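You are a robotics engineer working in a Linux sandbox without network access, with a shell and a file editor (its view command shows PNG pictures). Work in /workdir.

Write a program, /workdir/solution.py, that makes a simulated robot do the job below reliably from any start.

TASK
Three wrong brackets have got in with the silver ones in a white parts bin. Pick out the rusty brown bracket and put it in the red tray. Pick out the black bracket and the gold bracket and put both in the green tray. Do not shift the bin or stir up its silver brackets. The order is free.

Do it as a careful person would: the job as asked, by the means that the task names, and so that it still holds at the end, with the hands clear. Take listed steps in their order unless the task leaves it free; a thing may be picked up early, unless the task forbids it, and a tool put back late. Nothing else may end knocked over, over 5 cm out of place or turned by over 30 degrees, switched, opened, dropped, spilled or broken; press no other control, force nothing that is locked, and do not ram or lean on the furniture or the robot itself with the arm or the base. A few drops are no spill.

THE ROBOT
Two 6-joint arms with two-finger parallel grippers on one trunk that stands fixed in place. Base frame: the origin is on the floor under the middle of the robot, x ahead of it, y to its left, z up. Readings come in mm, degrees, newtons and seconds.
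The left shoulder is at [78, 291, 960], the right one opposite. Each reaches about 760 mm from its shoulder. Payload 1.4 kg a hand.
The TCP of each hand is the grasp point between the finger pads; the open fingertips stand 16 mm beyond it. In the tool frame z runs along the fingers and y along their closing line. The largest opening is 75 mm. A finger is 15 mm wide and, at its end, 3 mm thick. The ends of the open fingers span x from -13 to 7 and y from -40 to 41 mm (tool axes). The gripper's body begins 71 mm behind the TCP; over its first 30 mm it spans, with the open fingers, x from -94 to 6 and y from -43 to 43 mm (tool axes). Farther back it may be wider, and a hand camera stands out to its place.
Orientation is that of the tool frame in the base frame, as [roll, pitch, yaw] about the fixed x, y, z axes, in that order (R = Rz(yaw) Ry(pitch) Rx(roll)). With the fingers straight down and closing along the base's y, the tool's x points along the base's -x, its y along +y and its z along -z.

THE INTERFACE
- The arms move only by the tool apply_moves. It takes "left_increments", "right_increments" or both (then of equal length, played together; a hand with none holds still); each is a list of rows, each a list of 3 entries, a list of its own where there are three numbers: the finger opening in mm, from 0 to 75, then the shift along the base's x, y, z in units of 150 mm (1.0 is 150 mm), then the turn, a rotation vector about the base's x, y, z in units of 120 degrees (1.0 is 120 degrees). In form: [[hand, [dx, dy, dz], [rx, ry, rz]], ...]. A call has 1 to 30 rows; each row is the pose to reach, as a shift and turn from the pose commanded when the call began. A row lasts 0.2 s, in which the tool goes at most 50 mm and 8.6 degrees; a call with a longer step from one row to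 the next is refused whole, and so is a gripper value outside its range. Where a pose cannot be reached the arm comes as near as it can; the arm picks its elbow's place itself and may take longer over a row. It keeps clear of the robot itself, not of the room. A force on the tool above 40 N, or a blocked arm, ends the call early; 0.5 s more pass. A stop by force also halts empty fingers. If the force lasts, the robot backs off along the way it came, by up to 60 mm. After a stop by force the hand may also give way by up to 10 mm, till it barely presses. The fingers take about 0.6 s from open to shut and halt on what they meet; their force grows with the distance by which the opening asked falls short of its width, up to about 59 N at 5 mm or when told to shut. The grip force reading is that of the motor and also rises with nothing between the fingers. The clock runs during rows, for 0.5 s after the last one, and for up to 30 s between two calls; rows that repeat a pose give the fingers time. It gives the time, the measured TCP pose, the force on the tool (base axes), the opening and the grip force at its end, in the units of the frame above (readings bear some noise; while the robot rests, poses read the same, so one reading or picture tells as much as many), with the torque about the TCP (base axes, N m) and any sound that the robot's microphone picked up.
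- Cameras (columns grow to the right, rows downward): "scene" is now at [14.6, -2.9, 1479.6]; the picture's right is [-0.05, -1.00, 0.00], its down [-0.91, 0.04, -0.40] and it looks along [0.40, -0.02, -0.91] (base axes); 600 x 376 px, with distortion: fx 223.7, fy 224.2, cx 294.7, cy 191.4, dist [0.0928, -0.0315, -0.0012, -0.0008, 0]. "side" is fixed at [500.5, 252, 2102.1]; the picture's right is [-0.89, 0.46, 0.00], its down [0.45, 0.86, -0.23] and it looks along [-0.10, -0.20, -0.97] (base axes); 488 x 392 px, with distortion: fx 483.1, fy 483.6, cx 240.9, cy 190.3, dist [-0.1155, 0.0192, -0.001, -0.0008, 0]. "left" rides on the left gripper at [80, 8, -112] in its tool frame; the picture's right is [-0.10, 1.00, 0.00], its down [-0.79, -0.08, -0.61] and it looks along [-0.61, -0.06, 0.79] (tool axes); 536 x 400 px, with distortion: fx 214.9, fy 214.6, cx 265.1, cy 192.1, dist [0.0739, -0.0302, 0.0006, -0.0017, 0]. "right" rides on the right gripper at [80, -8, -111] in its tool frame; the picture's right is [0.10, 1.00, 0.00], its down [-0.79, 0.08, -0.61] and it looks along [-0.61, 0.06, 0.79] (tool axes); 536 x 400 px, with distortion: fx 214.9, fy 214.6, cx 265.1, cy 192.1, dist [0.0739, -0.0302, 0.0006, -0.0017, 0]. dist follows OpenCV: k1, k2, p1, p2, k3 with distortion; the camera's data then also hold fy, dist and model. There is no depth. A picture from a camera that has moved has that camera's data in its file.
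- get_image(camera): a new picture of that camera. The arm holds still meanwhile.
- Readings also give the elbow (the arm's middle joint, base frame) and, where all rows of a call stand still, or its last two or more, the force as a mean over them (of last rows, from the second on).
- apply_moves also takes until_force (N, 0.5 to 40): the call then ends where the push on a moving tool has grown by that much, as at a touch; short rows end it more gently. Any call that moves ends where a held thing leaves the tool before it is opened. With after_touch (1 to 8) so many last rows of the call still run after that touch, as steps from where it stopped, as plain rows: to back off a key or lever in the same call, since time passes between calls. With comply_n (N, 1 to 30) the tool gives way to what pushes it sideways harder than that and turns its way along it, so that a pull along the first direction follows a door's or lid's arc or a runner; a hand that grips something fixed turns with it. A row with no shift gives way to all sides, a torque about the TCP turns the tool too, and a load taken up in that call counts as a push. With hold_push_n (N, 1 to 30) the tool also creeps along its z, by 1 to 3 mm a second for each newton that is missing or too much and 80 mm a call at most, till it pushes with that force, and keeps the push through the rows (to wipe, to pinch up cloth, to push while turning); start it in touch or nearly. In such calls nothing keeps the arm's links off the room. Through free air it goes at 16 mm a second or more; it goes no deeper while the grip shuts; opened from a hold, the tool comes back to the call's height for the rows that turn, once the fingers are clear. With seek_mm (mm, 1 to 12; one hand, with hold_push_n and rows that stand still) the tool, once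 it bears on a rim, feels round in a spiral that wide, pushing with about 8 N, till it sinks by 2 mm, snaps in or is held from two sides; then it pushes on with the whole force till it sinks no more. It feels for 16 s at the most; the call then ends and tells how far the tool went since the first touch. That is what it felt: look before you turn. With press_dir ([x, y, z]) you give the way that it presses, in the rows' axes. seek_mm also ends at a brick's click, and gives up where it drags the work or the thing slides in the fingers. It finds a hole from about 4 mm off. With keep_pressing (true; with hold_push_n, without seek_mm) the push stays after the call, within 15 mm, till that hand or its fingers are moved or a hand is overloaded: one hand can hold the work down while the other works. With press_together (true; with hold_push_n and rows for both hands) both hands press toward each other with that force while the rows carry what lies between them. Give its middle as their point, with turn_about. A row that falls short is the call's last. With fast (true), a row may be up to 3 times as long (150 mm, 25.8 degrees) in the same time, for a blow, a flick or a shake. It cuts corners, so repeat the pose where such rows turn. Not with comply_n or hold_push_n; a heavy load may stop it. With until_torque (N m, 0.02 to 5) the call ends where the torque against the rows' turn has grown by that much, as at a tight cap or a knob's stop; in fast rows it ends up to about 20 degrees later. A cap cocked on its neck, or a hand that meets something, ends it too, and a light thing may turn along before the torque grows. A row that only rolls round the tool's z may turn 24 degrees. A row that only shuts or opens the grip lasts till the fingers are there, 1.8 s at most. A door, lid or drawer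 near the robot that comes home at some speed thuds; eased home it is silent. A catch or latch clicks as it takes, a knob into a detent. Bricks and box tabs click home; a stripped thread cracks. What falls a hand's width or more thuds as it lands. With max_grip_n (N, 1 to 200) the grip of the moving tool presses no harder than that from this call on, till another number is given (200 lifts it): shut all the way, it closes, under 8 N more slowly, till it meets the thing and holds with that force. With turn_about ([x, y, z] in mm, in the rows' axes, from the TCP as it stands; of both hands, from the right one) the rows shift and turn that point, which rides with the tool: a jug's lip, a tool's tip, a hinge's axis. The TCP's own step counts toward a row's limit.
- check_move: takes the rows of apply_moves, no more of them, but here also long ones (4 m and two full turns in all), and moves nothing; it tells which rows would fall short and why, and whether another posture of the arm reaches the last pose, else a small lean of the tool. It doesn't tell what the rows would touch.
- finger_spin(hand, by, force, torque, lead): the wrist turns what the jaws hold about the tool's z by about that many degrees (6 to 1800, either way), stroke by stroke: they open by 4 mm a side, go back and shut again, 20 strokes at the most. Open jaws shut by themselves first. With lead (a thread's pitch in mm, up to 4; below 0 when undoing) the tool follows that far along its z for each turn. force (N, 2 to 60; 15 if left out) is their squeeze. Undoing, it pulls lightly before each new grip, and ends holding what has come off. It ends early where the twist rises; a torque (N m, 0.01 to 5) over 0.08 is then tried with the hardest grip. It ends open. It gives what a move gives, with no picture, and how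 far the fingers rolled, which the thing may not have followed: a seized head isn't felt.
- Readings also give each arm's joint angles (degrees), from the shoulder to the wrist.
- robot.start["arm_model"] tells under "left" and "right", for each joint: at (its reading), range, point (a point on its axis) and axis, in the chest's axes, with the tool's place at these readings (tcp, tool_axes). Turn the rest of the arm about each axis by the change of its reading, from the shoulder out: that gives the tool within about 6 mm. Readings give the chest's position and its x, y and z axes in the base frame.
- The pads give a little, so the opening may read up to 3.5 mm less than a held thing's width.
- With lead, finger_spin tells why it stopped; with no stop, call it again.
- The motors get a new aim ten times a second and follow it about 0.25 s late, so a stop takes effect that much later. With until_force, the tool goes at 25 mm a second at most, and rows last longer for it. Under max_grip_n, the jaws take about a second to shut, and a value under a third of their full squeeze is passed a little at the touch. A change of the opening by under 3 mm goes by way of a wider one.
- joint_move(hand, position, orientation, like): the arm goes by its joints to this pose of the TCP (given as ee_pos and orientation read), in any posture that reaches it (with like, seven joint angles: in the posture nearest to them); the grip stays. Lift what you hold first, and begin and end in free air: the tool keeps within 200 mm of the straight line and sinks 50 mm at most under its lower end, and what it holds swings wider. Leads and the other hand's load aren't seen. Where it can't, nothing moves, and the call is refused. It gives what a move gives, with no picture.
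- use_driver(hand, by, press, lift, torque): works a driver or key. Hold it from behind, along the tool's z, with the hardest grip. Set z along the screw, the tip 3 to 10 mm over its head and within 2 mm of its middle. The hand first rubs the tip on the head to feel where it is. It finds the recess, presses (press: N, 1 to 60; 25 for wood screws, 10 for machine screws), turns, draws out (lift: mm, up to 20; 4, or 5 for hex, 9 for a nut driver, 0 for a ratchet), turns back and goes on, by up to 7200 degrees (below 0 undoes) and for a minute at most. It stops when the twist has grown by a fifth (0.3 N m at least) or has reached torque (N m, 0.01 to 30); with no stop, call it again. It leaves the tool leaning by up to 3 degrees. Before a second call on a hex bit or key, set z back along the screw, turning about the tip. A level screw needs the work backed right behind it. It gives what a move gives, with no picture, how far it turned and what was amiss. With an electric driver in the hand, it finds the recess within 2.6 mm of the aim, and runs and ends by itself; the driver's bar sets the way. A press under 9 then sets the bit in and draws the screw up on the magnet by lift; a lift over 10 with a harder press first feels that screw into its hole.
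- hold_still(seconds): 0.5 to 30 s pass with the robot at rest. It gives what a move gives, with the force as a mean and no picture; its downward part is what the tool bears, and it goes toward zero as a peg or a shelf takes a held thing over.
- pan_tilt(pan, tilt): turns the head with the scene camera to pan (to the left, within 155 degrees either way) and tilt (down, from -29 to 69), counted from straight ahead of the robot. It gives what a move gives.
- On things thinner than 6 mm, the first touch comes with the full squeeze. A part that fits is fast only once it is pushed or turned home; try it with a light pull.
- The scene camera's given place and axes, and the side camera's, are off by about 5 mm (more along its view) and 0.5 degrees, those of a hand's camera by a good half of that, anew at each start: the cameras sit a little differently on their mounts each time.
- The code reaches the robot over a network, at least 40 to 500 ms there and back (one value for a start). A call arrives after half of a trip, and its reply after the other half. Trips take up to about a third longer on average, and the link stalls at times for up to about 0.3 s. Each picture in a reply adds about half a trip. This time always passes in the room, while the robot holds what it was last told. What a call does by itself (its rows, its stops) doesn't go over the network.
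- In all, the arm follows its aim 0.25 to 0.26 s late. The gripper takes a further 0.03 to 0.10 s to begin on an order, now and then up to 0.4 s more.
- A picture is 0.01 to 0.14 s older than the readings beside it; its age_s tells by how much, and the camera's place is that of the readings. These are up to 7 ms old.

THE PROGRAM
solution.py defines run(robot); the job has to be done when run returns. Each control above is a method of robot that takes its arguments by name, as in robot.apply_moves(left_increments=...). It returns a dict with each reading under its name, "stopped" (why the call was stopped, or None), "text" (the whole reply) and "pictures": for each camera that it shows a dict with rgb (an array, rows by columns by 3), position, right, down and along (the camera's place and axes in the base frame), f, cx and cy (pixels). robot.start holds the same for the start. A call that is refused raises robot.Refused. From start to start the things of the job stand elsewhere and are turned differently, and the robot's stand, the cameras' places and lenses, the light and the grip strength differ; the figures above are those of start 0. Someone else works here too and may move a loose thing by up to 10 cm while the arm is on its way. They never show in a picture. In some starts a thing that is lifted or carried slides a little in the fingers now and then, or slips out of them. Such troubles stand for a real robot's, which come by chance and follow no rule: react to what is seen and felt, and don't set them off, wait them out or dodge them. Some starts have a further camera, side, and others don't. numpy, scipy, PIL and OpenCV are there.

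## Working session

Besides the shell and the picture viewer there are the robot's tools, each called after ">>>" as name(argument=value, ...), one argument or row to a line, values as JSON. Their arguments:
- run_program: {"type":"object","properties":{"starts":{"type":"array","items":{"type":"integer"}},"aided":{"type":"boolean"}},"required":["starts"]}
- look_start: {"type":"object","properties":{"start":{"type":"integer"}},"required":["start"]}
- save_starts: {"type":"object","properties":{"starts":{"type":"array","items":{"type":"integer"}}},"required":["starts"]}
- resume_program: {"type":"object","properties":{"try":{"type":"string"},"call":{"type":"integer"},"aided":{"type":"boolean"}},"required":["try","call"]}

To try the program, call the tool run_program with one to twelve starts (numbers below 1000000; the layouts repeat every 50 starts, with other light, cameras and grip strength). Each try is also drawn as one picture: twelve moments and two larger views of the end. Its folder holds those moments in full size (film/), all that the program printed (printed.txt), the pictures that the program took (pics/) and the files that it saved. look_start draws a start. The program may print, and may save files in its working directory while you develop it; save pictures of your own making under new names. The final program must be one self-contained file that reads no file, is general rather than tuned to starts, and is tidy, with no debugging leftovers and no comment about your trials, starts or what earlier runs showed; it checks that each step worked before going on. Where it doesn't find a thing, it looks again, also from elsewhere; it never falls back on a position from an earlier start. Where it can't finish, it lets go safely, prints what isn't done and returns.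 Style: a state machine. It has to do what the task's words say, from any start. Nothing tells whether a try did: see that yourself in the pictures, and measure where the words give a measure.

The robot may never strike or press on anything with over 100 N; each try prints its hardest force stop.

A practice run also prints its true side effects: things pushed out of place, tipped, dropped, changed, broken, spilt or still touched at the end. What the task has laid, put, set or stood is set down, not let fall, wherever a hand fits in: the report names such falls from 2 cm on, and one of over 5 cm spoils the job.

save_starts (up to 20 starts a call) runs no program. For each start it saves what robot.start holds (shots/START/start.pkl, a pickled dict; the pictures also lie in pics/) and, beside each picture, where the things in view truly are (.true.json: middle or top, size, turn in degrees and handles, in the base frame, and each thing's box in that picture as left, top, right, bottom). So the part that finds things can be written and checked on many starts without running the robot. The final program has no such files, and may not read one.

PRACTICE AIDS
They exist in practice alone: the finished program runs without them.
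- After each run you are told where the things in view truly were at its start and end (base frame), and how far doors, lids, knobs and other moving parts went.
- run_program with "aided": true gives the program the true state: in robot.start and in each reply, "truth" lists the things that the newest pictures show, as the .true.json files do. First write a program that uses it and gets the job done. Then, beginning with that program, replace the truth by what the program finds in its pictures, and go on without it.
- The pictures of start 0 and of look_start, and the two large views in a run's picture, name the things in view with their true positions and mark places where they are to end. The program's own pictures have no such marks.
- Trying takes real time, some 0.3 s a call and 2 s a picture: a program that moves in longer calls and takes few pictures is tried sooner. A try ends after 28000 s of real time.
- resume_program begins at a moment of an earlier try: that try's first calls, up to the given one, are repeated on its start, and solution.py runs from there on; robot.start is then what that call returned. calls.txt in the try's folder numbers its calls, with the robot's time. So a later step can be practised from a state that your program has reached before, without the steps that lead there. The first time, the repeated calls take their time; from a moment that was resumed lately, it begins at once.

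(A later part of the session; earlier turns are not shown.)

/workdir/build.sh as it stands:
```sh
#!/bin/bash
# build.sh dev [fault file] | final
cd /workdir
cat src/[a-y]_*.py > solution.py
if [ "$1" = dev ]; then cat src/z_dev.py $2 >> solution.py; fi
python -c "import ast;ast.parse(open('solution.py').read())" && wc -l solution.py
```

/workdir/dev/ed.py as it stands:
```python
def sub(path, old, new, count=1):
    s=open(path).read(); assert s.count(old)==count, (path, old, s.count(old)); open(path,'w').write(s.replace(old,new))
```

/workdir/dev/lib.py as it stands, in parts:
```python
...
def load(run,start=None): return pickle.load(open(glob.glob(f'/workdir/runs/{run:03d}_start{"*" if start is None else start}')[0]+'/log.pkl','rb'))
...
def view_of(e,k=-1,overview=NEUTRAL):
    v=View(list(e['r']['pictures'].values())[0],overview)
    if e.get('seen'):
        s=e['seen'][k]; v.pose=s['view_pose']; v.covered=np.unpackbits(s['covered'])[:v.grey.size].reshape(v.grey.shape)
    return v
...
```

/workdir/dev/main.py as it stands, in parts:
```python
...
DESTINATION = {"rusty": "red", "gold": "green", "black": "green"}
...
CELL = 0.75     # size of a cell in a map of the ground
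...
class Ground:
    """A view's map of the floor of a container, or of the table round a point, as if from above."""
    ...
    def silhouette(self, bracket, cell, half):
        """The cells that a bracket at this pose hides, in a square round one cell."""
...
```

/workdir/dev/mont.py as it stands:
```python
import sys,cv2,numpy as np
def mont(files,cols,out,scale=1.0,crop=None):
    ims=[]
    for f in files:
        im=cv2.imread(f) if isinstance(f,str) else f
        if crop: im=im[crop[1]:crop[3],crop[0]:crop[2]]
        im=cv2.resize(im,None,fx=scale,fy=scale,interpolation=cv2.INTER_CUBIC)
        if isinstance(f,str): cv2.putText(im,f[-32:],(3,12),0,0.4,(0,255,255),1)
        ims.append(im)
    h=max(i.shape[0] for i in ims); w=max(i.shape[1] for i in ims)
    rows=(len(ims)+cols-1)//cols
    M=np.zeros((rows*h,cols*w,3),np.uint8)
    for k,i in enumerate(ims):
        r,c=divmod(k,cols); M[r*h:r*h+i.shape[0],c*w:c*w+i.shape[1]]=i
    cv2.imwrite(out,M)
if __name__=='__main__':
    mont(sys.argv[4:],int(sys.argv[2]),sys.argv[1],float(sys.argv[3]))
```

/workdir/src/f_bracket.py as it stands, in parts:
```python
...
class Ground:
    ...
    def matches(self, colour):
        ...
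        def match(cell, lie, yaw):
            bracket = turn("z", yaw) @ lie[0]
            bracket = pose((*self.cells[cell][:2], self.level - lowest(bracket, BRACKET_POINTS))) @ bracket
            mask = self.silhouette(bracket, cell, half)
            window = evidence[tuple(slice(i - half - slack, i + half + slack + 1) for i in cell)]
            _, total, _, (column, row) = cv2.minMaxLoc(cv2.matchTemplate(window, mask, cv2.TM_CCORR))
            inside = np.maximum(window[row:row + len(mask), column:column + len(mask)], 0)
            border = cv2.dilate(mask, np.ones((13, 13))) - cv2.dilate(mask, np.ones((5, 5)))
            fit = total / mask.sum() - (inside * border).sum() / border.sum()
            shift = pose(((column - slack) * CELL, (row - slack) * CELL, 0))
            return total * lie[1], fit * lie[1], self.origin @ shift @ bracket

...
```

```bash
cd /workdir; cat src/d_arm.py src/e_find.py src/g_plan.py
```

```text
# ---------------------------------------------------------------------------------------- arms

EMPTY = 4.0     # shut fingers that read less than this hold nothing


class Slipped(Exception):
    """The held bracket has left the fingers."""


class Blocked(Exception):
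    """A move has ended early, or far from its goal."""


class Arm:
    """One arm: its kinematics, the friction and offsets of its joints, and its camera."""

    LAG = np.array([0.18, 0.8, 0.5, 0.38, 0.4, 0.33])     # how far a joint first trails its command
    OFFSET = np.array([0.8, 0.8, 0.8, 3.0, 3.0, 3.0])     # how far its reading may be off
    MARGIN = np.array([[5, 5, 32, 4, 5, 4], [5, 5, 5, 12, 5, 4]])   # always kept from its two ends
    SPARE = np.array([5, 5, 6, 3, 5, 5])                            # and, beyond that, in plans

    def __init__(self, robot, side):
        start, model = robot.start, robot.start["arm_model"][side]
        self.robot, self.side = robot, side
        self.listed = [i for i, (low, high) in enumerate(model["range"]) if high > low]
        chest = pose(start["chest position"], Rotation.from_matrix(np.transpose(start["chest axes"])).as_matrix())
        self.rest = np.array(model["at"])[self.listed]
        self.limits = np.array(model["range"])[self.listed].T + self.MARGIN * [[1], [-1]]
        self.points = carry(chest, np.array(model["point"])[self.listed])
        axes = np.array(model["axis"])[self.listed] @ chest[:3, :3].T
        self.axes = axes / length(axes)[:, None]
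        self.tool = chest @ pose(model["tcp"], Rotation.from_matrix(np.transpose(model["tool_axes"])).as_matrix())
        self.offset, self.aligned = np.zeros(6), False
        self.lag = {1: self.LAG.copy(), -1: -self.LAG}
        self.read(start)
        self.command, self.opening = self.joints.copy(), min(self.width, 75.0)
        self.lens = View(start["pictures"][side], start["pictures"][side])
        self.dazzled = self.lens.blank.mean() > 0.15
        self.stated_mount = self.mount = inverse(self.forward(self.joints)[0]) @ self.lens.pose
        self.finger_views = []
        self.load = None        # pose of the held bracket in the tool frame
        self.calibrate(self.lens)

    # Kinematics

    def forward(self, joints):
        """Tool pose and Jacobian (per degree) for one set of joint angles or for several."""
        frame = np.broadcast_to(np.eye(4), joints.shape[:-1] + (4, 4))
        origins, axes = [], []
        for i, (point, axis) in enumerate(zip(self.points, self.axes)):
            origins.append(frame[..., :3, :3] @ point + frame[..., :3, 3])
            axes.append(frame[..., :3, :3] @ axis)
            swing = twist((joints[..., i, None] - self.rest[i]) * np.r_[0, 0, 0, axis])
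            frame = frame @ pose(point) @ swing @ pose(-point)
        frame, origins, axes = frame @ self.tool, np.stack(origins, -2), np.stack(axes, -2)
        columns = np.concatenate([np.radians(np.cross(axes, frame[..., None, :3, 3] - origins)), axes], -1)
        return frame, np.swapaxes(columns, -1, -2)

    def solve(self, targets, guess, limits=(-np.inf, np.inf)):
        """Joint angles that come nearest to tool poses, and by how much they miss them."""
        joints = np.clip(np.broadcast_to(guess, targets.shape[:-2] + (6,)), *limits)
        weights = np.array([1, 1, 1, 2, 2, 2.0])
        for _ in range(25):
            frames, jacobians = self.forward(joints)
            errors, jacobians = (difference(targets, frames) * weights)[..., None], jacobians * weights[:, None]
            steps, free = np.zeros(joints.shape), np.ones(joints.shape, bool)
            for _ in range(3):      # a joint that meets its limit stays there, and the others make up for it
                usable, left = jacobians * free[..., None, :], errors - jacobians @ (steps * ~free)[..., None]
                across = np.swapaxes(usable, -1, -2)
                wanted = np.linalg.solve(across @ usable + 0.05 * np.eye(6), across @ left)[..., 0]
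                wanted = np.where(free, wanted * 20 / np.maximum(np.abs(wanted).max(-1, keepdims=True), 20), steps)
                steps = np.clip(wanted, limits[0] - joints, limits[1] - joints)
                free &= steps == wanted
            joints = joints + steps
            if np.abs(steps).max() < 0.005:
                break
        return joints, length(errors[..., 0])

    def posture(self, targets, guess):
        """Joint readings at which the tool truly stands at these poses, or as near as it can."""
        return self.solve(targets, guess + self.offset, self.limits + self.offset)[0] - self.offset

    def reaches(self, targets):
        """Which poses the arm reaches with some way to spare in every joint."""
        return self.solve(targets, self.rest, self.limits + self.offset + self.SPARE * [[1], [-1]])[1] < 0.5

    def body_gap(self, points):
        """How far points stay from the plate under the arms and from this arm's shoulder."""
        return np.minimum((np.abs(points) - PLATE).max(-1) - 10, length(points[..., :2] - self.points[0, :2]) - 65)

    def bearing(self, point):
        """Direction from the arm's base to a point."""
        return heading(point[:2] - self.points[0, :2])

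    @property
    def pose(self):
        """Where the tool truly is, as far as the camera has told."""
        return self.forward(self.joints + self.offset)[0]

    def extent(self):
        """Points of the hand and of what it holds, in the tool frame."""
        if self.load is None:
            return hand_points(self.width)
        return np.concatenate([hand_points(self.width), carry(self.load, BRACKET.reshape(-1, 3))])

    def read(self, reply):
        self.readings = [reply[f"{self.side}_{name}"] for name in ("ee_pos", "orientation", "joint angles")]
        position, orientation, angles = self.readings
        axes = Rotation.from_euler("xyz", orientation, degrees=True).as_matrix()
        self.joints = self.solve(pose(position, axes), np.array(angles)[self.listed])[0]
        self.width = reply[f"{self.side}_grip_width"]

    # Motion

    def course(self, start, end, pace):
        """Joint angles along a gentle move to a tool pose, on which the tool swings round the arm's base."""
        first, last, base = self.forward(start + self.offset)[0], self.posture(end, self.rest), self.points[0, :2]
        polar = np.array([[length(point[:2] - base), np.radians(self.bearing(point)), point[2]]
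                          for point in (first[:3, 3], end[:3, 3])])
        step = difference(end, first)
        count = int(np.ceil(1.4 * max(length(step[:3]) / pace, length(step[3:]) / 6, 0.01)))
        shares = (1 - np.cos(np.pi * np.arange(1, count + 1)[:, None] / count)) / 2
        radius, bearing, z = (polar[0] + shares * (polar[1] - polar[0])).T
        guesses = start + shares * (last - start)
        tools = self.forward(guesses + self.offset)[0]
        tools[:, :3, 3] = np.c_[base[0] + radius * np.cos(bearing), base[1] + radius * np.sin(bearing), z]
        return self.posture(tools, guesses)

    def move(self, *targets, pace=30.0, learn=True):
        """Go through tool poses, at most pace mm a row, and lead each joint by what it trails."""
        path = [self.joints]
        for target in targets:
            path.extend(self.course(path[-1], target, pace))
        commands, way, turned = [], np.zeros(6), self.joints.copy()
        lead = self.command - self.joints
        for before, after in zip(path, path[1:]):
            now = np.where(np.abs(after - before) > 0.02, np.sign(after - before), way)
            turned = np.where(now != way, before, turned)
            way = now
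            lead = np.select([way > 0, way < 0], [self.lag[1], self.lag[-1]], lead)
            commands.append(after + lead)
        # The arm ignores steps under a millimetre; a last twitch of the wrist makes it take them up.
        way[5], turned[5] = 1, path[-1][5] - 0.5
        final = np.r_[commands[-1][:5], path[-1][5] + self.lag[1][5]]
        self.play(commands[:-1] + [final - (0, 0, 0, 0, 0, 1.3), final, final])
        if length(difference(*self.forward(np.array([self.joints, path[-1]]))[0])[:3]) > 18:
            self.settle()
            raise Blocked
        if learn:
            for sign, lag in self.lag.items():
                trail = sign * np.clip(sign * (self.command - self.joints), -0.3 * self.LAG, 2.5 * self.LAG)
                shown = (way == sign) & (sign * (self.joints - turned) > 0.1)
                lag[shown] += 0.4 * (trail - lag)[shown]

    def play(self, commands):
        """Send joint commands as rows of apply_moves."""
        rows = [self.command]
        for command in commands:
            step = difference(*self.forward(np.array([command, rows[-1]]))[0])
            count = int(max(length(step[:3]) / 44, length(step[3:]) / 7.6)) + 1
            rows.extend(np.linspace(rows[-1], command, count + 1)[1:])
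        for first in range(1, len(rows), 30):
            batch = np.array(rows[first:first + 30])
            steps = difference(self.forward(batch)[0], self.forward(self.command)[0])
            increments = [[self.opening, (step[:3] / 150).tolist(), (step[3:] / 120).tolist()] for step in steps]
            reply = self.robot.apply_moves(**{f"{self.side}_increments": increments})
            self.read(reply)
            short = reply["stopped"] or any("out of reach" in key for key in reply)
            self.command = self.joints.copy() if short else batch[-1]
            if self.load is not None and self.width < EMPTY:
                raise Slipped
            if short:
                raise Blocked

    def settle(self):
        """Command the pose that the arm has come to, as rows count from the commanded pose."""
        (position, orientation, angles), joints = self.readings, self.joints
        with contextlib.suppress(self.robot.Refused):
            self.read(self.robot.joint_move(hand=self.side, position=position, orientation=orientation, like=angles))
            self.command = joints

    def set_opening(self, opening):
        if opening != self.opening:
            self.opening = float(opening)
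            self.play([self.command] * 4)

    # Camera

    def calibrate(self, view):
        """Find from the fingers' edges how the camera truly sits on the hand."""
        width = self.width
        self.finger_views.append((view, view.grey, lambda eye: finger_outline(width)))
        step, quality = fit_outlines(self.finger_views[-3:], lambda x: inverse(stepped(self.stated_mount, x)),
                                     np.array([10, 10, 10, 1, 1, 1]), (14, 8, 4, 2.5), 30)
        if quality > 0.5:
            self.mount = stepped(self.stated_mount, step)

    def dress(self, view):
        """Give a view this camera's true pose, and mark what the hand and its load cover."""
        view.pose, view.covered = self.pose @ self.mount, np.zeros_like(view.covered)
        to_camera = inverse(self.mount)
        levels = (FINGER_TIP, 0, -14, -30, -45)
        for side, span in itertools.product((-1, 1), zip(levels, levels[1:])):
            view.cover(carry(to_camera, np.concatenate([finger_section(self.width, side, z) for z in span])))
        view.covered[int(view.pixels(carry(to_camera, [[FINGER_FRONT, 0, -36]]))[0, 1]):] = 1
        if self.load is not None:
            view.cover(carry(to_camera @ self.load, grid((-22, 22), (-10, 10), (-9, 9))))
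        return view

    def look(self):
        return self.dress(take_view(self.robot, self.side))

    def align(self, seen, height):
        """Correct the joint offsets so that a thing seen at this pose stands level at its height."""
        relative = inverse(self.pose) @ seen
        freedom = self.OFFSET / (4 if self.aligned else 1)

        def errors(change):
            thing = self.forward(self.joints + self.offset + change)[0] @ relative
            return np.r_[np.degrees(thing[:2, 2]) / 0.1, (thing[2, 3] - height) / 0.2, change / freedom]

        self.offset = self.offset + least_squares(errors, np.zeros(6)).x
        self.aligned = True
        return self.pose @ relative


# ------------------------------------------------------------------- finding the bin and trays

WORK_RADIUS = 800.0     # nothing farther from the robot belongs to the job


def rim_level(name):
    return TABLE_Z + SHAPES[name].height


def spot_bins(view, centre, radius):
    """Rough poses of bright square rims with a darker inside near a point, the clearest first."""
    step, inward, half = 2.5, 3, round(np.mean(BIN.outer + BIN.inner) / 2.5)
    span = np.arange(-radius - 70, radius + 70, step)
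    plane = np.stack([*np.meshgrid(span, span, indexing="ij"), np.zeros((len(span),) * 2)], -1)
    brightness, found = np.log(view.grey + 15), []
    for yaw in range(0, 90, 6):
        frame = pose((*centre[:2], rim_level("bin"))) @ turn("z", yaw)
        pixels = view.project(plane, frame)
        image, seen = cv2.GaussianBlur(sample(brightness, pixels), (0, 0), 0.8), view.sees(pixels)
        sides = []
        for axis, sign in itertools.product((0, 1), (-1, 1)):
            drop = np.clip(image - np.roll(image, sign * inward, axis), -0.15, 0.25)
            drop *= seen & np.roll(seen, sign * inward, axis)
            sides.append(np.roll(cv2.blur(drop, (41, 1) if axis == 0 else (1, 41)), -sign * half, axis))
        score = np.mean(sides, 0) + np.min(sides, 0) / 2
        score *= (length(plane) < radius) & (length(carry(frame, plane)[..., :2]) < WORK_RADIUS)
        best = np.unravel_index(score.argmax(), score.shape)
        found.append((score[best], frame @ pose(plane[best])))
    distinct = []
    for score, frame in sorted(found, key=lambda item: -item[0]):
        if score > 0.1 and all(length(frame[:2, 3] - other[:2, 3]) > 25 for other in distinct):
            distinct.append(frame)
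    return distinct[:3]


def spot_trays(view, name):
    """Rough poses of patches with the colour and about the size of a tray, the likeliest first."""
    red, green, blue = np.moveaxis(view.rgb, -1, 0)
    if name == "red":
        strong = (red - np.maximum(green, blue) > 0.35 * red + 4) & (green - blue < 0.25 * (red - blue))
    else:
        strong = green - np.maximum(red, blue) > 0.16 * green + 4
    strong = cv2.morphologyEx((strong & (view.covered == 0)).astype(np.uint8), cv2.MORPH_OPEN, np.ones((2, 2)))
    found = []
    for contour in cv2.findContours(strong, cv2.RETR_EXTERNAL, cv2.CHAIN_APPROX_NONE)[0]:
        patch = view.on_plane(cv2.convexHull(contour), TABLE_Z + TRAY.height / 2)[:, :2].astype(np.float32)
        middle, sides, yaw = cv2.minAreaRect(patch)
        misfit = abs(np.log(max(cv2.contourArea(patch), 1) / (4.8 * np.prod(TRAY.outer))))
        if len(contour) >= 24 and misfit < 1 and length(middle) < WORK_RADIUS:
            found.append((misfit, pose((*middle, rim_level(name))) @ turn("z", yaw + 90 * (sides[0] < sides[1]))))
    return [frame for _, frame in sorted(found, key=lambda item: item[0])]


def fit_container(view, name, guess, tilt, wide):
    """Pose of the bin or a tray from its edges near a level guess, and the quality of that fit."""
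    image, outline = (view.grey, bin_outline) if name == "bin" else (-view.rgb.min(2), tray_outline)
    start, spread = inverse(view.pose) @ guess, np.array([40, 40, 4 * tilt, tilt, tilt, 30])
    trials = np.zeros((1, 6))
    if wide:
        shifts = np.arange(-8, 9) * length(start[:3, 3]) / 60
        trials = grid(shifts, shifts, (-12, 0, 12) if tilt > 1 else (0,), (0,), (0,), range(-9, 10, 3))
        points, directions, steps = outline(inverse(start)[:3, 3])
        merits = sweep_outline(view, image, start, (points[::2], directions[::2], steps[::2]), trials, 25)
        trials = trials[np.argsort(-merits)[:5]]
    fits = [fit_outlines([(view, image, outline)], lambda x: start @ twist(x), spread, (6, 4, 3, 2), 20, trial)
            for trial in trials]
    return max(((guess @ twist(step), quality - 0.02 * np.sum((step / spread)[2:5] ** 2)) for step, quality in fits),
               key=lambda fit: fit[1])


def measure_container(view, name, guess, tilt, known):
    """Exact pose of the bin or a tray in a hand camera's view, or None.

    The guess is tried first; tilt tells by how many degrees the view's pose may be off. If the
    container is known to have stood so, a pose across that one has to fit clearly better, and
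    edges that are washed out aren't missed.
    """
    def starts():
        yield guess, False
        yield guess, True
        yield guess @ turn("z", 90), True
        for frame in spot_bins(view, guess[:3, 3], 130) if name == "bin" else spot_trays(view, name):
            yield frame, True
            yield frame @ turn("z", 90), True

    view.covered |= view.blank & known
    best, quality = None, 0.55
    for start, wide in starts():
        frame, merit = fit_container(view, name, start, tilt, wide)
        merit -= 0.18 * known * abs(frame[:3, 1] @ guess[:3, 0])
        if merit > quality:
            best, quality = frame @ turn("z", 0 if frame[:3, 0] @ guess[:3, 0] > 0 else 180), merit
        if known and quality > 0.75:
            break
    return best

# ------------------------------------------------------------------------------------ planning

CLEAR_Z = TABLE_Z + BIN.height + 24     # hands travel and look from above this level


def clearances(arm, tools, points, places):
    """How near the points of each tool pose come to a wall of the bin or a tray, or to the robot."""
    gaps = [SHAPES[name].wall_gap(carry(inverse(frame) @ tools, points)) for name, frame in places.items()]
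    return np.min(gaps + [arm.body_gap(carry(tools, points))], (0, 2))


def nearest(tools, points, others):
    """How near the points of each tool pose come to some other points."""
    return length(carry(tools, points)[..., None, :] - others).min((-2, -1), initial=np.inf)


def plan_look(arm, name, frame, distances, earlier, places):
    """A tool pose from which the hand camera best shows a container or a patch of table, or None.

    Earlier camera places are shunned, so that a second look is a different one.
    """
    shape, middle, bearing = SHAPES.get(name), frame[:3, 3], arm.bearing(frame[:3, 3])
    tools = []
    for lean, spin in grid(range(-10, 41, 10), range(-75, 76, 15)):
        camera = turn("z", bearing) @ turn("y", -lean) @ turn("z", spin) @ DOWN @ arm.mount
        for distance, above in grid(distances, np.radians((12, 19, 26))):
            aside = pose((0, distance * np.sin(above), -distance * np.cos(above)))
            tools.append(pose(middle, camera[:3, :3]) @ aside @ inverse(arm.mount))
    tools = np.array(tools)
    tools = tools[(lowest(tools, arm.extent()) > CLEAR_Z) & (clearances(arm, tools, arm.extent(), {}) > 12)]
    tools = tools[arm.reaches(tools)] if len(tools) else tools
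    if not len(tools):
        return None
    cameras, lens = tools @ arm.mount, arm.dress(arm.lens)
    eyes = cameras[:, None, :3, 3]
    patch = grid(np.linspace(-1, 1, 7), np.linspace(-1, 1, 7), (1,))
    floor = carry(frame, patch * ((*shape.floor, 4 - shape.depth) if shape else (60, 60, 4)))
    edges = carry(frame, around(rectangle(shape.outer if shape else (70, 70), 0), 12)[0])

    def shown(points):
        crossing = points + (eyes - points) * ((PLATE[2] - points[:, 2]) / (eyes[..., 2] - points[:, 2]))[..., None]
        pixels = lens.pixels(carry(inverse(cameras), points))
        return lens.sees(pixels) & (np.abs(crossing[..., :2]) > PLATE[:2] + 10).any(-1)

    visible = shown(floor)
    for other, place in places.items():
        local = carry(inverse(place), floor), carry(inverse(place), eyes)
        visible &= shape.shows(*local) if other == name else ~SHAPES[other].hides(*local)
    pixels, rays = lens.pixels(carry(inverse(cameras), edges)), eyes[:, 0] - middle
    framed = ((pixels > 35) & (pixels < lens.size - 35)).all(-1)
    swing = (np.degrees(np.arctan2(tools[:, 1, 1], tools[:, 0, 1])) - 90 - bearing + 180) % 360 - 180
    merit = visible.mean(1) + 2 * framed.mean(1) + 0.5 * shown(edges).mean(1)
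    merit += 0.3 * rays[:, 2] / length(rays) - length(rays) / 1000 - np.abs(swing) / 700
    for eye in earlier:
        merit -= 0.5 * np.clip(1 - length(eyes[:, 0] - eye) / 90, 0, 1)
    return tools[merit.argmax()]


@dataclass
class Grip:
    """How to take a bracket: the tool's pose in its frame, and the fingers' opening."""
    relative: np.ndarray
    opening: float


def plan_grip(arm, bracket, places, others, openings, least_gap):
    """The best grip across a bracket's web that the arm reaches and that clears walls and others, or None."""
    bottom, direction = lowest(bracket, BRACKET_POINTS), heading(bracket[:3, 0])
    tip = np.array([(FINGER_FRONT + FINGER_BACK[1][-1]) / 2, 0, FINGER_TIP])
    grips, tools, merits = [], [], []
    for opening in openings:
        fingers = finger_points(opening)
        between = tip + grid((0,), np.linspace(-opening / 2, opening / 2, 13), (0,))
        for flip, tilt, roll in grid((0, 180), range(-10, 46, 5), (0, -8, 8, -16, 16)):
            axes = turn("z", direction + flip) @ turn("x", roll) @ turn("y", -tilt) @ DOWN
            for along in (2, -1, 5):
                spot = carry(bracket, [[along, 0, 0]])[0] - axes[:3, :3] @ tip
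                tool = pose((*spot[:2], bottom + 1.8 - lowest(axes, fingers)), axes[:3, :3])
                gap = clearances(arm, tool[None], np.concatenate([fingers, between, HAND_BODY]), places)[0]
                gap = min(gap, nearest(tool, fingers[fingers[:, 2] > 2], others) - 1)
                if gap >= least_gap:
                    cost = abs(tilt - 20) / 10 + abs(roll) / 2.5 + abs(along - 2) / 3 + (openings[0] - opening) / 4
                    grips.append(Grip(inverse(bracket) @ tool, opening))
                    tools.append(tool)
                    merits.append(2 * min(gap, 3) - cost)
    best = best_reached(arm, np.array(tools), np.array(merits))
    return None if best is None else grips[best]


def plan_release(arm, grip, bracket, name, places, others, spots):
    """Tool pose, in the tray's frame, that sets the held bracket down at one of these spots, or None.

    The bracket's pose is the one it was picked up in: it is set down as nearly so as the arm can.
    It is taken to be longer than it is, as it may have slid in the fingers.
    """
    tray, load = places[name], inverse(grip.relative)
    held = pose(axes=(bracket @ grip.relative)[:3, :3])
    held = turn("z", 90 - heading(held[:3, 1])) @ held
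    points = np.concatenate([hand_points(grip.opening), carry(load, BRACKET_POINTS)])
    tools, costs = [], []
    for spot in carry(tray, grid(spots, (0,), (-TRAY.depth,))):
        for yaw, lean in grid(range(-75, 76, 15), range(-20, 31, 5)):
            tool = turn("z", arm.bearing(spot) + yaw) @ turn("y", -lean) @ held
            position = spot - (tool @ load)[:3, 3]
            tools.append(pose((*position[:2], spot[2] + 3 - lowest(tool, points)), tool[:3, :3]))
            costs.append(abs(yaw) / 30 + abs(lean) / 3)
    tools = np.array(tools)
    gaps = clearances(arm, tools, np.concatenate([points, carry(load, BRACKET_POINTS * (1.3, 1, 1))]), places)
    merits = np.minimum(gaps, 9) + np.minimum(nearest(tools, points[points[:, 2] > -5], others), 7) - costs
    best = best_reached(arm, tools, np.where(gaps > 2, merits, -np.inf))
    return None if best is None else inverse(tray) @ tools[best]


def best_reached(arm, tools, merits):
    """Index of the best tool pose that the arm can come down to, or None."""
    order = np.argsort(-merits)[:np.count_nonzero(merits > -np.inf)]
    for first in range(0, len(order), 60):
        batch = order[first:first + 60]
        reached = arm.reaches(tools[batch]) & arm.reaches(raised(tools[batch], 35))
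        if reached.any():
            return batch[reached.argmax()]
    return None
```

```bash
cd /workdir; diff src/f_bracket.py src_ok37/f_bracket.py; cat dev/evg.py dev/runev.sh dev/cmpg.py dev/showd.py; cat dev/fault_slip.py; ls -la dev | tail -60
```

```text
18,21d17
< def disc(size):
<     return cv2.getStructuringElement(cv2.MORPH_ELLIPSE, (size, size))
< 
< 
46,48c42
<         red, blue, _ = self.tints
<         if self.name == "table":        # it is grey, and so bright that it pales the colours on it
<             red, blue, _ = 1.6 * self.contrasts()
---
>         red, blue, light = self.tints
50c44
<             likeness = np.min([(red - 0.28) / 0.1, (-blue - 0.22) / 0.12, (2.2 * red + blue) / 0.2], 0)
---
>             clues = [(red - 0.28) / 0.1, (-blue - 0.22) / 0.12, (2.2 * red + blue) / 0.2]
53c47
<             likeness = np.min([(-paled - 0.45) / 0.15, (red + 0.12) / 0.1, (-paled - 2.2 * red) / 0.2], 0)
---
>             clues = [(-paled - 0.45) / 0.15, (red + 0.12) / 0.1, (-paled - 2.2 * red) / 0.2]
55,78c49,61
<             likeness = self.blackness()
<         if colour != "black" or self.name in DESTINATION.values():      # fill the bracket's holes
<             likeness = cv2.morphologyEx(likeness, cv2.MORPH_CLOSE, disc(11))
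<         return (np.clip(likeness, -1, 1) * self.seen).astype(np.float32)
< 
<     def contrasts(self):
<         """How much redder, bluer and lighter than the floor each cell is."""
<         return self.tints - np.median(self.tints[:, self.seen & self.floor], 1)[:, None, None]
< 
<     def blackness(self):
<         (red, blue, light), (redder, bluer, lighter) = self.tints, self.contrasts()
<         grey = np.minimum((0.3 - np.abs(red)) / 0.08, (blue + 0.45) / 0.1)
<         if self.name == "bin":      # its floor is dark too, but greenish
<             purpler = np.clip(cv2.GaussianBlur(redder + bluer, (0, 0), 1.5), -0.1, 0.1)
<             return np.minimum(grey, (6 * purpler - lighter - 0.65) / 0.3)
<         # Shadows are as dark, but not as narrow.
<         narrow = (cv2.morphologyEx(np.where(self.seen, light, 0), cv2.MORPH_BLACKHAT, disc(37)) - 0.55) / 0.25
<         dark = np.minimum(narrow, (-lighter - 0.6) / 0.3)
<         if self.name == "table":
<             return np.min([grey, dark, (0.3 - blue) / 0.08], 0)
<         # In a tray it is greyer than the floor, unless it stands on edge and mirrors that.
<         greyer = np.minimum(redder * (1 if self.name == "green" else -1), 0.3)
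<         mirroring = np.min([dark, (0.15 - red) / 0.08, np.where(self.floor, 1, -1)], 0)
<         return np.maximum(np.minimum(grey, 12 * greyer - 4 * np.maximum(lighter, -0.5) - 2.8), mirroring)
---
>             redder, bluer, lighter = self.tints - np.median(self.tints[:, self.seen & self.floor], 1)[:, None, None]
>             clues = [(0.3 - np.abs(red)) / 0.08, (blue + 0.45) / 0.1]
>             if self.name == "bin":      # its floor is dark too, but greenish
>                 purpler = np.clip(cv2.GaussianBlur(redder + bluer, (0, 0), 1.5), -0.1, 0.1)
>                 clues.append((6 * purpler - lighter - 0.65) / 0.3)
>             elif self.name == "table":      # shadows are as dark, but not as narrow
>                 disc = cv2.getStructuringElement(cv2.MORPH_ELLIPSE, (37, 37))
>                 darker = cv2.morphologyEx(np.where(self.seen, light, 0), cv2.MORPH_BLACKHAT, disc)
>                 clues += [(darker - 0.55) / 0.25, (-lighter - 0.6) / 0.3, (0.3 - blue) / 0.08]
>             else:
>                 greyer = np.minimum(redder * (1 if self.name == "green" else -1), 0.3)
>                 clues.append(12 * greyer - 4 * np.maximum(lighter, -0.5) - 2.8)
>         return (np.clip(np.min(clues, 0), -1, 1) * self.seen).astype(np.float32)
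111c94
<             if promise[cell] < -0.6:
---
>             if promise[cell] < -0.3:
from lib import *
import time
tag,part=sys.argv[1],int(sys.argv[2]); kinds=sys.argv[3].split(',')
if tag=='old':
    exec(open('f_old.py.txt').read(),main.__dict__)
out={}
for f in sys.argv[4:]:
  D=pickle.load(open(f,'rb'))
  for o in [o for o in D if o['e']['ground'][0] in kinds][part::2]:
    e=o['e']; G=main.Ground(view_of(e,overview=o['ov']),*e['ground'])
    if np.count_nonzero(G.seen&G.floor)<500: continue
    for c in ('rusty','gold','black'):
        t=time.process_time(); out[o['id'],c]=dict(g=G.name,r=e['ground'][3],m=list(G.matches(c)),t=time.process_time()-t)
  del D
pickle.dump(out,open(f'evg_{tag}_{kinds[0]}_{part}.pkl','wb'))
export OMP_NUM_THREADS=1 OPENBLAS_NUM_THREADS=1
python -c "import lib"
python evg.py $1 0 $2 gslip.pkl gnorm.pkl & sleep 3; python evg.py $1 1 $2 gslip.pkl gnorm.pkl; wait
from lib import *
from collections import defaultdict
kind=sys.argv[1]; tags=sys.argv[2:4]
R=[{**pickle.load(open(f'evg_{t}_{kind}_0.pkl','rb')),**pickle.load(open(f'evg_{t}_{kind}_1.pkl','rb'))} for t in tags]
H=defaultdict(list); diff=[]
for k in sorted(R[0]):
    g=R[0][k]['g']; need=NEEDED_FIT.get((g,k[1]),.25)
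    top=[max([m[1] for m in r[k]['m']],default=-1) for r in R]
    best=[max([m for m in r[k]['m'] if m[1]>need],key=lambda m:m[0],default=None) for r in R]
    H[g,k[1]].append(top)
    moved=best[0] is not None and best[1] is not None and (length((best[0][2]-best[1][2])[:2,3])>4 or abs(best[0][2][:2,0]@best[1][2][:2,0])<.75)
    if (best[0] is None)!=(best[1] is None) or moved or (best[1] is None and top[1]>need-.15):
        diff.append((k,g,top,max(R[1][k]['m'] or R[0][k]['m'],key=lambda m:m[1])[2] if best[1] is None else best[1][2],moved))
bins=[-2,0,.1,.2,.25,.3,.4,.5,.6,.7,2]; print(bins)
for k,v in sorted(H.items()): print(k,*[np.histogram(np.array(v)[:,j],bins)[0] for j in (0,1)])
print('time',[np.percentile([x['t'] for x in r.values()],[50,90,100]) for r in R],len(diff))
pickle.dump(diff,open('diff.pkl','wb'))
from lib import *
diff=pickle.load(open('diff.pkl','rb')); lo,hi=int(sys.argv[1]),int(sys.argv[2]); diff=sorted(diff,key=lambda d:(d[0][1],d[1],-d[2][1]))[lo:hi]; ims={}
for f in ('gslip.pkl','gnorm.pkl'):
    D={o['id']:o for o in pickle.load(open(f,'rb'))}
    for n,(k,gname,top,P,moved) in enumerate(diff):
        if k[0] not in D: continue
        o=D[k[0]]; e=o['e']; v=view_of(e,overview=o['ov']); G=Ground(v,*e['ground']); px=v.project(G.cells,e['ground'][1])
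        p=(inverse(G.origin)@P)[:2,3]; col,row=np.clip(((p-G.cells[0,0,:2])/CELL).round().astype(int),36,len(px)-36)
        rgb=np.clip(sample(v.rgb,px),0,255); rgb=(255*(rgb/255)**.7).astype(np.uint8)[...,::-1]
        ev=cv2.cvtColor(np.clip(G.evidence(k[1])*127+128,0,255).astype(np.uint8),cv2.COLOR_GRAY2BGR); s=np.s_[row-36:row+36,col-36:col+36]
        ev=ev[s].copy(); mask=G.silhouette(inverse(G.origin)@P,(row,col),36)[:72,:72]>.5; ev[mask&(cv2.erode(mask.astype(np.uint8),np.ones((3,3)))==0)]=(255,0,255)
        im=cv2.resize(np.hstack([rgb[s],ev]),None,fx=1.5,fy=1.5); cv2.putText(im,'%d:%d:%d %s %.2f>%.2f%s'%(*k[0],k[1][0],*top,'M'*int(moved)),(2,10),0,.38,(0,0,255),1); ims[n]=im
    del D
mont([ims[n] for n in sorted(ims)],6,'/workdir/view/a.png',1)

# Practice only: let the bracket go at a random moment of its first carry, to exercise the search.
import random
_rng = random.Random(0)
_DONE = set()
def FAULT(proxy, name, kw):
    job = JOB[0] if JOB else None
    if not job or name != "apply_moves" or not job.arm or job.arm.load is None or STATES[-1] != "deliver": return
    if not _DONE: _rng.seed(int(proxy.start["left_ee_pos"][0] * 10 + proxy.start["right_ee_pos"][1] * 1000)); _DONE.add("seeded")
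    key = job.bracket.colour
    (side, rows), = kw.items()
    if key in _DONE: return
    lifting = max(abs(rows[-1][1][0]), abs(rows[-1][1][1])) < 0.1
    if lifting and _rng.random() < 0.75: return
    _DONE.add(key)
    k = _rng.randrange(2, len(rows) - 2) if lifting else _rng.randrange(3, len(rows) - 4)
    say("  FAULT drop", key, "row", k, "of", len(rows), "lifting" if lifting else "")
    rows = rows[:k] + [[20.0] + rows[k - 1][1:]] * 3 + [[0.0] + rows[k - 1][1:]] * 3
    r = proxy.robot.apply_moves(**{side: rows}); LOG.append(dict(call=name, kw=kw, r=r))
    arm = job.arm; arm.read(r); arm.command = arm.solve(stepped(arm.forward(arm.command)[0], np.r_[np.array(rows[-1][1]) * 150, np.array(rows[-1][2]) * 120]), arm.joints)[0]
    raise Slipped
-rw-r--r--  1 agent agent      1090 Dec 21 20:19 fault_block.py
-rw-r--r--  1 agent agent       945 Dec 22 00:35 fault_desync.py
-rw-r--r--  1 agent agent      1177 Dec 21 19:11 fault_move.py
-rw-r--r--  1 agent agent      1221 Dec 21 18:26 fault_slip.py
-rw-r--r--  1 agent agent     28348 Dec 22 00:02 files.pkl
-rw-r--r--  1 agent agent      6460 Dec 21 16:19 fing.pkl
-rw-r--r--  1 agent agent      1222 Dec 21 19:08 gl.py
-rw-r--r--  1 agent agent 336257598 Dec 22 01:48 gnorm.pkl
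-rw-r--r--  1 agent agent       187 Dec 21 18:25 gp.py
-rw-r--r--  1 agent agent 589603605 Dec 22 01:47 gslip.pkl
-rw-r--r--  1 agent agent      2301 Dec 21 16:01 kin.py
-rw-r--r--  1 agent agent      1462 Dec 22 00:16 lib.py
-rw-r--r--  1 agent agent     68854 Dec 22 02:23 main.py
-rw-r--r--  1 agent agent       837 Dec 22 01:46 mkg.py
-rw-r--r--  1 agent agent       460 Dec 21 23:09 mkviews.py
-rw-r--r--  1 agent agent       760 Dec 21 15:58 mont.py
-rw-r--r--  1 agent agent      1552 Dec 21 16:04 probe_head.py
-rw-r--r--  1 agent agent      1757 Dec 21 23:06 reach.py
-rw-r--r--  1 agent agent      6897 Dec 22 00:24 reach.txt
-rw-r--r--  1 agent agent       172 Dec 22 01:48 runev.sh
-rw-r--r--  1 agent agent       483 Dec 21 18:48 show.py
-rw-r--r--  1 agent agent      1237 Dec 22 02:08 showd.py
-rw-r--r--  1 agent agent       972 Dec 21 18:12 sum.py
-rw-r--r--  1 agent agent       323 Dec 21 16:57 t10.py
-rw-r--r--  1 agent agent       240 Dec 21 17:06 t11.py
-rw-r--r--  1 agent agent       611 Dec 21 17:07 t12.py
-rw-r--r--  1 agent agent      2375 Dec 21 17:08 t13.py
-rw-r--r--  1 agent agent      1498 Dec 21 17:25 t14.py
-rw-r--r--  1 agent agent       867 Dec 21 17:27 t15.py
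-rw-r--r--  1 agent agent      2137 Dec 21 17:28 t16.py
-rw-r--r--  1 agent agent       740 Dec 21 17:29 t17.py
-rw-r--r--  1 agent agent      1659 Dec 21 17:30 t18.py
-rw-r--r--  1 agent agent      2230 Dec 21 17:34 t19.py
-rw-r--r--  1 agent agent       729 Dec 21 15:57 t2.py
-rw-r--r--  1 agent agent      1130 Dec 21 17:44 t20.py
-rw-r--r--  1 agent agent       457 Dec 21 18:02 t21.py
-rw-r--r--  1 agent agent      1192 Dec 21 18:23 t22.py
-rw-r--r--  1 agent agent      1177 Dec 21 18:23 t23.py
-rw-r--r--  1 agent agent       454 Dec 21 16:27 t3.py
-rw-r--r--  1 agent agent       632 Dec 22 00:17 t30.py
-rw-r--r--  1 agent agent       561 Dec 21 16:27 t4.py
-rw-r--r--  1 agent agent       752 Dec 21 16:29 t5.py
-rw-r--r--  1 agent agent      1610 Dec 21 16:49 t6.py
-rw-r--r--  1 agent agent       481 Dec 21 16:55 t7.py
-rw-r--r--  1 agent agent       936 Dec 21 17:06 t8.py
-rw-r--r--  1 agent agent       929 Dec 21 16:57 t9.py
-rw-r--r--  1 agent agent      1015 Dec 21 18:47 tr.py
-rw-r--r--  1 agent agent    773421 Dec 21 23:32 trail.pkl
-rw-r--r--  1 agent agent      1078 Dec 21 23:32 trail.py
-rw-r--r--  1 agent agent       755 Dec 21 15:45 truths.py
-rw-r--r--  1 agent agent      2098 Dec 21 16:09 v0.py
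-rw-r--r--  1 agent agent      1289 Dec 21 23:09 views.py
-rw-r--r--  1 agent agent       839 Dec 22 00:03 wb.py
-rw-r--r--  1 agent agent      1321 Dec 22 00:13 wb2.py
-rw-r--r--  1 agent agent       812 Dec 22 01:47 wb3.py
-rw-r--r--  1 agent agent       637 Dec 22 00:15 wb4.py
-rw-r--r--  1 agent agent      1174 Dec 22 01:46 wb5.py
-rw-r--r--  1 agent agent    225907 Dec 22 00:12 wba.pkl
-rw-r--r--  1 agent agent         0 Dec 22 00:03 wba.txt
-rw-r--r--  1 agent agent    227523 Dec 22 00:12 wbb.pkl
```

```bash
cd /workdir; ./build.sh final; cd dev; export OMP_NUM_THREADS=1 OPENBLAS_NUM_THREADS=1; cat lib.py; ls evg_*; python cmpg.py green old new; python showd.py 0 66
```

```text
1368 solution.py
import glob, os, sys, pickle, json
import numpy as np
np.set_printoptions(precision=2,suppress=True,linewidth=220,floatmode='fixed')
_src=''.join(open(f).read() for f in sorted(glob.glob('/workdir/src/[a-y]_*.py')))
open('/workdir/dev/main.py','w').write(_src)
sys.path.insert(0,'/workdir/dev')
from main import *
import main
from mont import mont
class Fake:
    def __init__(s,start): s.start=start
def shot(n): return pickle.load(open(f'/workdir/shots/{n}/start.pkl','rb'))
def load(run,start=None): return pickle.load(open(glob.glob(f'/workdir/runs/{run:03d}_start{"*" if start is None else start}')[0]+'/log.pkl','rb'))
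NEUTRAL=dict(rgb=np.tile(np.exp(ROOM_TINT)*120-TOE,(6,6,1)))
def view_of(e,k=-1,overview=NEUTRAL):
    v=View(list(e['r']['pictures'].values())[0],overview)
    if e.get('seen'):
        s=e['seen'][k]; v.pose=s['view_pose']; v.covered=np.unpackbits(s['covered'])[:v.grey.size].reshape(v.grey.shape)
    return v
def draw(v,name=None,frame=None,scale=2,label='',gamma=1.0):
    im=cv2.resize((255*(v.rgb[...,::-1]/255)**gamma).astype(np.uint8),None,fx=scale,fy=scale,interpolation=cv2.INTER_CUBIC)
    if name:
        P=(bin_outline if name=='bin' else tray_outline)(carry(inverse(frame),[v.eye])[0])[0]
        uv=v.project(P,frame)
        for u,s in zip(uv,v.sees(uv)): cv2.circle(im,tuple(((u+.5)*scale-.5).round().astype(int)),1,(255,0,255) if s else (255,255,0),-1)
    cv2.putText(im,label,(3,16),0,.6,(0,0,255),2)
    return im
evg_new_green_0.pkl
evg_new_green_1.pkl
evg_new_table_0.pkl
evg_new_table_1.pkl
evg_old_green_0.pkl
evg_old_green_1.pkl
evg_old_table_0.pkl
evg_old_table_1.pkl
[-2, 0, 0.1, 0.2, 0.25, 0.3, 0.4, 0.5, 0.6, 0.7, 2]
('green', 'black') [56 91  6  3  2 13 17 32 28 13] [ 18  90  16   4   1   4   2  11  12 103]
('green', 'gold') [ 26  45   4   0   1   8  10  16  31 120] [  1  58   4   4   1   3   4   8  14 164]
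('green', 'rusty') [118 143   0   0   0   0   0   0   0   0] [  4 257   0   0   0   0   0   0   0   0]
('red', 'black') [ 82 122   0   0   0   0   0   0   0   0] [  1 203   0   0   0   0   0   0   0   0]
('red', 'gold') [ 82 122   0   0   0   0   0   0   0   0] [  1 203   0   0   0   0   0   0   0   0]
('red', 'rusty') [ 14  28   1   0   1   1   0  10  33 116] [  0  40   1   0   0   2   0   4   8 149]
time [array([0.49, 1.38, 1.76]), array([1.34, 1.52, 1.80])] 72
```

View /workdir/view/a.png

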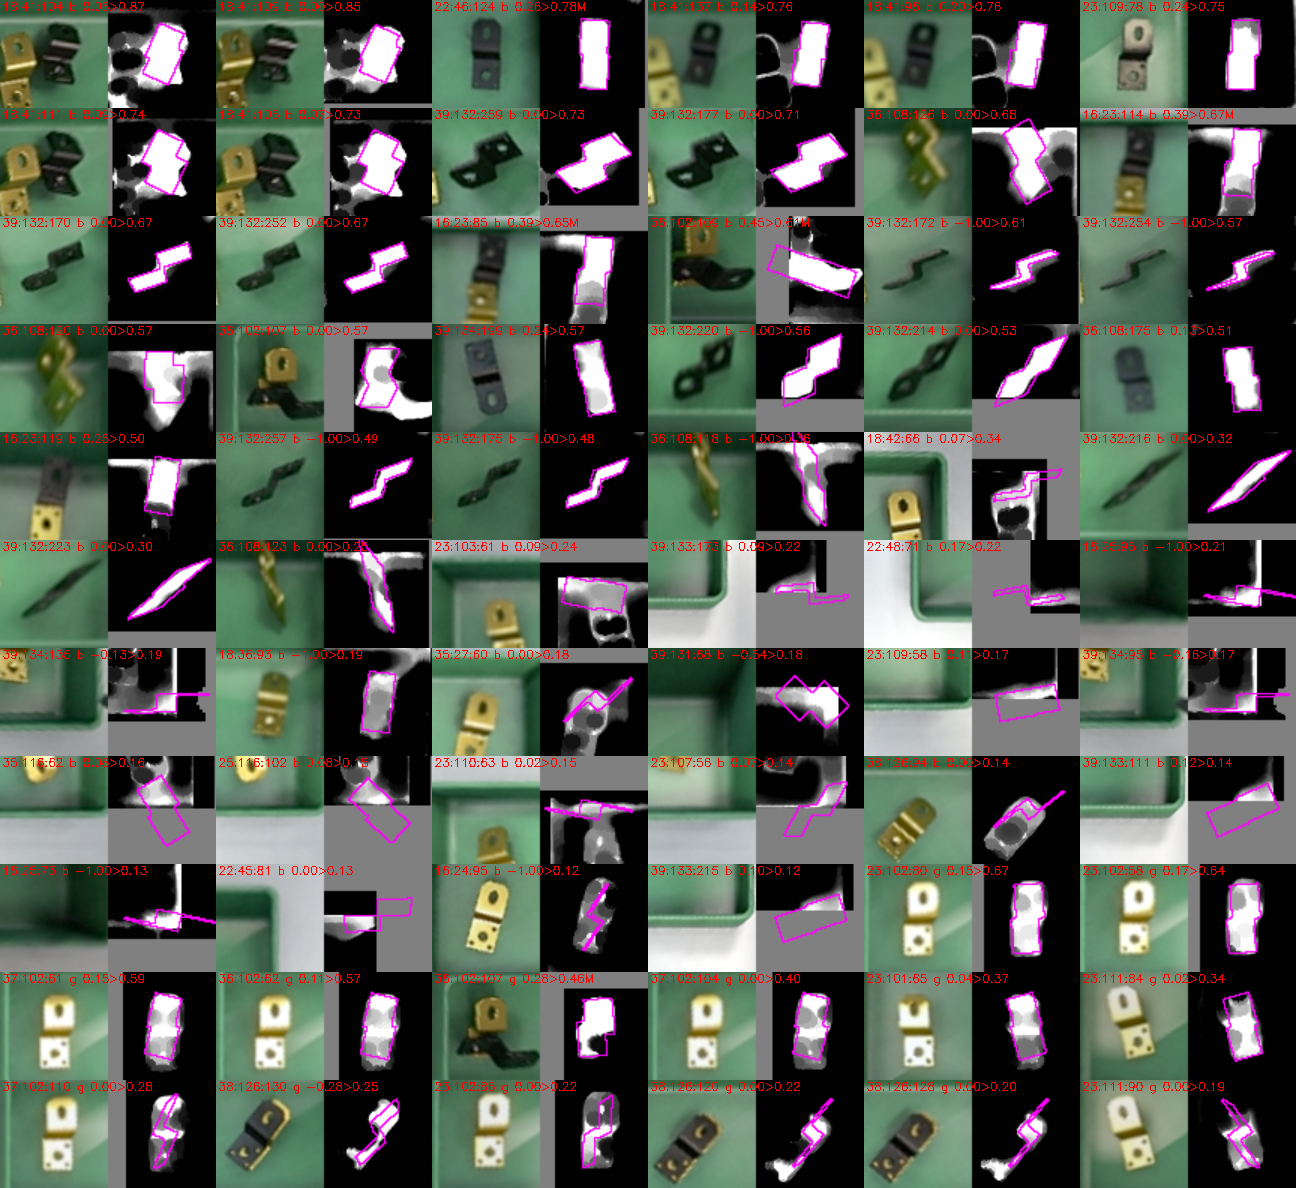

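```bash
cd /workdir/dev; export OMP_NUM_THREADS=1 OPENBLAS_NUM_THREADS=1; cat > t40.py <<'E'
from lib import *
diff=pickle.load(open('diff.pkl','rb'))
want={d[0][0]:d for d in diff if d[0][1]=='black' and d[2][1]>.24}
for f in ('gslip.pkl','gnorm.pkl'):
    for o in pickle.load(open(f,'rb')):
        if o['id'] not in want: continue
        k,g,top,P,m=want[o['id']]; e=o['e']; G=Ground(view_of(e,overview=o['ov']),*e['ground'])
        p=P[:2,3]; col,row=np.clip(((p-G.cells[0,0,:2])/CELL).round().astype(int),36,len(G.cells)-36)
        mask=G.silhouette(P,(row,col),29)>.7; s=np.s_[row-29:row+30,col-29:col+30]
        print(o['id'],'%.2f'%top[1],'red',np.percentile(G.tints[0][s][mask],[10,50,90]),'blue',np.percentile(G.tints[1][s][mask],[10,50,90]),'floor',np.median(G.tints[:,G.seen&G.floor],1))
E
python t40.py
```

```text
(16, 23, 85) 0.65 red [-0.28 -0.01  0.10] blue [-0.89 -0.17 -0.02] floor [-0.48 -0.27  4.41]
(16, 23, 114) 0.67 red [-0.29 -0.04  0.10] blue [-0.90 -0.16 -0.03] floor [-0.48 -0.27  4.39]
(16, 23, 119) 0.50 red [-0.23 -0.00  0.11] blue [-0.66 -0.12 -0.06] floor [-0.21 -0.20  4.39]
(18, 41, 96) 0.76 red [-0.58 -0.29 -0.03] blue [-0.36 -0.18  0.01] floor [-0.54 -0.34  4.19]
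(18, 41, 104) 0.87 red [-0.65 -0.25  0.07] blue [-0.69 -0.39 -0.09] floor [-0.59 -0.45  4.07]
(18, 41, 106) 0.73 red [-0.76 -0.34  0.02] blue [-0.77 -0.36 -0.12] floor [-0.54 -0.41  4.21]
(18, 41, 109) 0.85 red [-0.74 -0.20  0.12] blue [-0.79 -0.38 -0.08] floor [-0.61 -0.46  3.82]
(18, 41, 111) 0.74 red [-0.72 -0.35  0.03] blue [-0.79 -0.37 -0.11] floor [-0.53 -0.40  4.20]
(18, 41, 137) 0.76 red [-0.57 -0.31 -0.07] blue [-0.35 -0.18 -0.01] floor [-0.54 -0.34  4.16]
(18, 42, 66) 0.34 red [-0.87 -0.14  0.14] blue [-0.82 -0.51 -0.12] floor [-0.34 -0.25  4.55]
(22, 46, 124) 0.78 red [-0.51 -0.24 -0.09] blue [-0.25 -0.09  0.03] floor [-0.54 -0.30  4.37]
(39, 132, 170) 0.67 red [-0.99 -0.53 -0.27] blue [-0.80 -0.51 -0.31] floor [-0.47 -0.37  4.38]
(39, 132, 172) 0.61 red [-0.91 -0.55 -0.07] blue [-0.72 -0.43 -0.16] floor [-0.32 -0.27  4.33]
(39, 132, 175) 0.48 red [-1.02 -0.56 -0.33] blue [-0.70 -0.44 -0.31] floor [-0.53 -0.38  3.97]
(39, 132, 177) 0.71 red [-0.83 -0.49 -0.25] blue [-0.71 -0.39 -0.16] floor [-0.58 -0.44  4.23]
(39, 132, 214) 0.53 red [-0.93 -0.59 -0.28] blue [-0.75 -0.47 -0.30] floor [-0.59 -0.46  4.20]
(39, 132, 216) 0.32 red [-0.76 -0.53 -0.25] blue [-0.59 -0.42 -0.28] floor [-0.53 -0.42  4.36]
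(39, 132, 220) 0.56 red [-0.95 -0.62 -0.34] blue [-0.77 -0.48 -0.32] floor [-0.58 -0.46  4.24]
(39, 132, 223) 0.30 red [-0.83 -0.52 -0.32] blue [-0.63 -0.42 -0.33] floor [-0.52 -0.42  4.34]
(39, 132, 252) 0.67 red [-0.97 -0.52 -0.29] blue [-0.81 -0.50 -0.31] floor [-0.48 -0.36  4.35]
(39, 132, 254) 0.57 red [-0.82 -0.46 -0.10] blue [-0.64 -0.38 -0.14] floor [-0.33 -0.27  4.33]
(39, 132, 257) 0.49 red [-1.05 -0.56 -0.33] blue [-0.75 -0.42 -0.31] floor [-0.51 -0.38  4.10]
(39, 132, 259) 0.73 red [-0.85 -0.50 -0.25] blue [-0.72 -0.42 -0.16] floor [-0.58 -0.44  4.22]
(39, 134, 199) 0.57 red [-0.29 -0.17 -0.03] blue [-0.15 -0.01  0.06] floor [-0.28 -0.22  4.22]
(36, 102, 107) 0.57 red [-0.58 -0.03  0.20] blue [-1.26 -0.75 -0.31] floor [-0.56 -0.41  4.07]
(36, 102, 109) 0.61 red [-0.67 -0.30  0.00] blue [-0.79 -0.32 -0.10] floor [-0.64 -0.46  3.98]
(36, 108, 118) 0.36 red [-0.60 -0.34  0.05] blue [-1.40 -0.80 -0.45] floor [-0.63 -0.45  4.27]
(36, 108, 120) 0.57 red [-0.52 -0.33  0.00] blue [-1.78 -1.22 -0.52] floor [-0.55 -0.42  4.34]
(36, 108, 123) 0.25 red [-0.63 -0.37  0.01] blue [-1.44 -0.83 -0.48] floor [-0.64 -0.45  4.23]
(36, 108, 126) 0.68 red [-0.55 -0.37  0.01] blue [-1.89 -1.04 -0.46] floor [-0.48 -0.38  4.41]
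(36, 108, 175) 0.51 red [-0.44 -0.28 -0.18] blue [-0.19 -0.05  0.05] floor [-0.52 -0.30  4.38]
(23, 109, 78) 0.75 red [-0.17  0.03  0.08] blue [-0.36 -0.21 -0.17] floor [-0.40 -0.34  4.46]
```

```bash
cd /workdir; export OMP_NUM_THREADS=1 OPENBLAS_NUM_THREADS=1; PYTHONPATH=dev python - <<'E'
from ed import sub
p='src/f_bracket.py'
sub(p,'''            likeness = np.min([(-paled - 0.45) / 0.15, (red + 0.12) / 0.1, (-paled - 2.2 * red) / 0.2], 0)''',
'''            likeness = np.min([(-paled - 0.45) / 0.15, (red - paled - 0.33) / 0.1, (-paled - 2.2 * red) / 0.2], 0)''')
sub(p,'''        mirroring = np.min([dark, (0.15 - red) / 0.08, np.where(self.floor, 1, -1)], 0)''',
'''        mirroring = np.min([dark, (0.15 - red) / 0.08, (blue - red + 0.2) / 0.1, np.where(self.floor, 1, -1)], 0)''')
sub(p,'''        if colour != "black" or self.name in DESTINATION.values():      # fill the bracket's holes''',
'''        if (self.name, colour) != ("bin", "black"):     # fill the bracket's holes, unless the floor is dark too''')
sub(p,'''            fit = total / mask.sum() - (inside * border).sum() / border.sum()''',
'''            fit = total / mask.sum() - (2 if self.name == "table" else 1) * (inside * border).sum() / border.sum()''')
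E
cd dev; time bash runev.sh new2 table
```

```text
real	7m54.521s
user	14m40.106s
sys	0m20.425s
```

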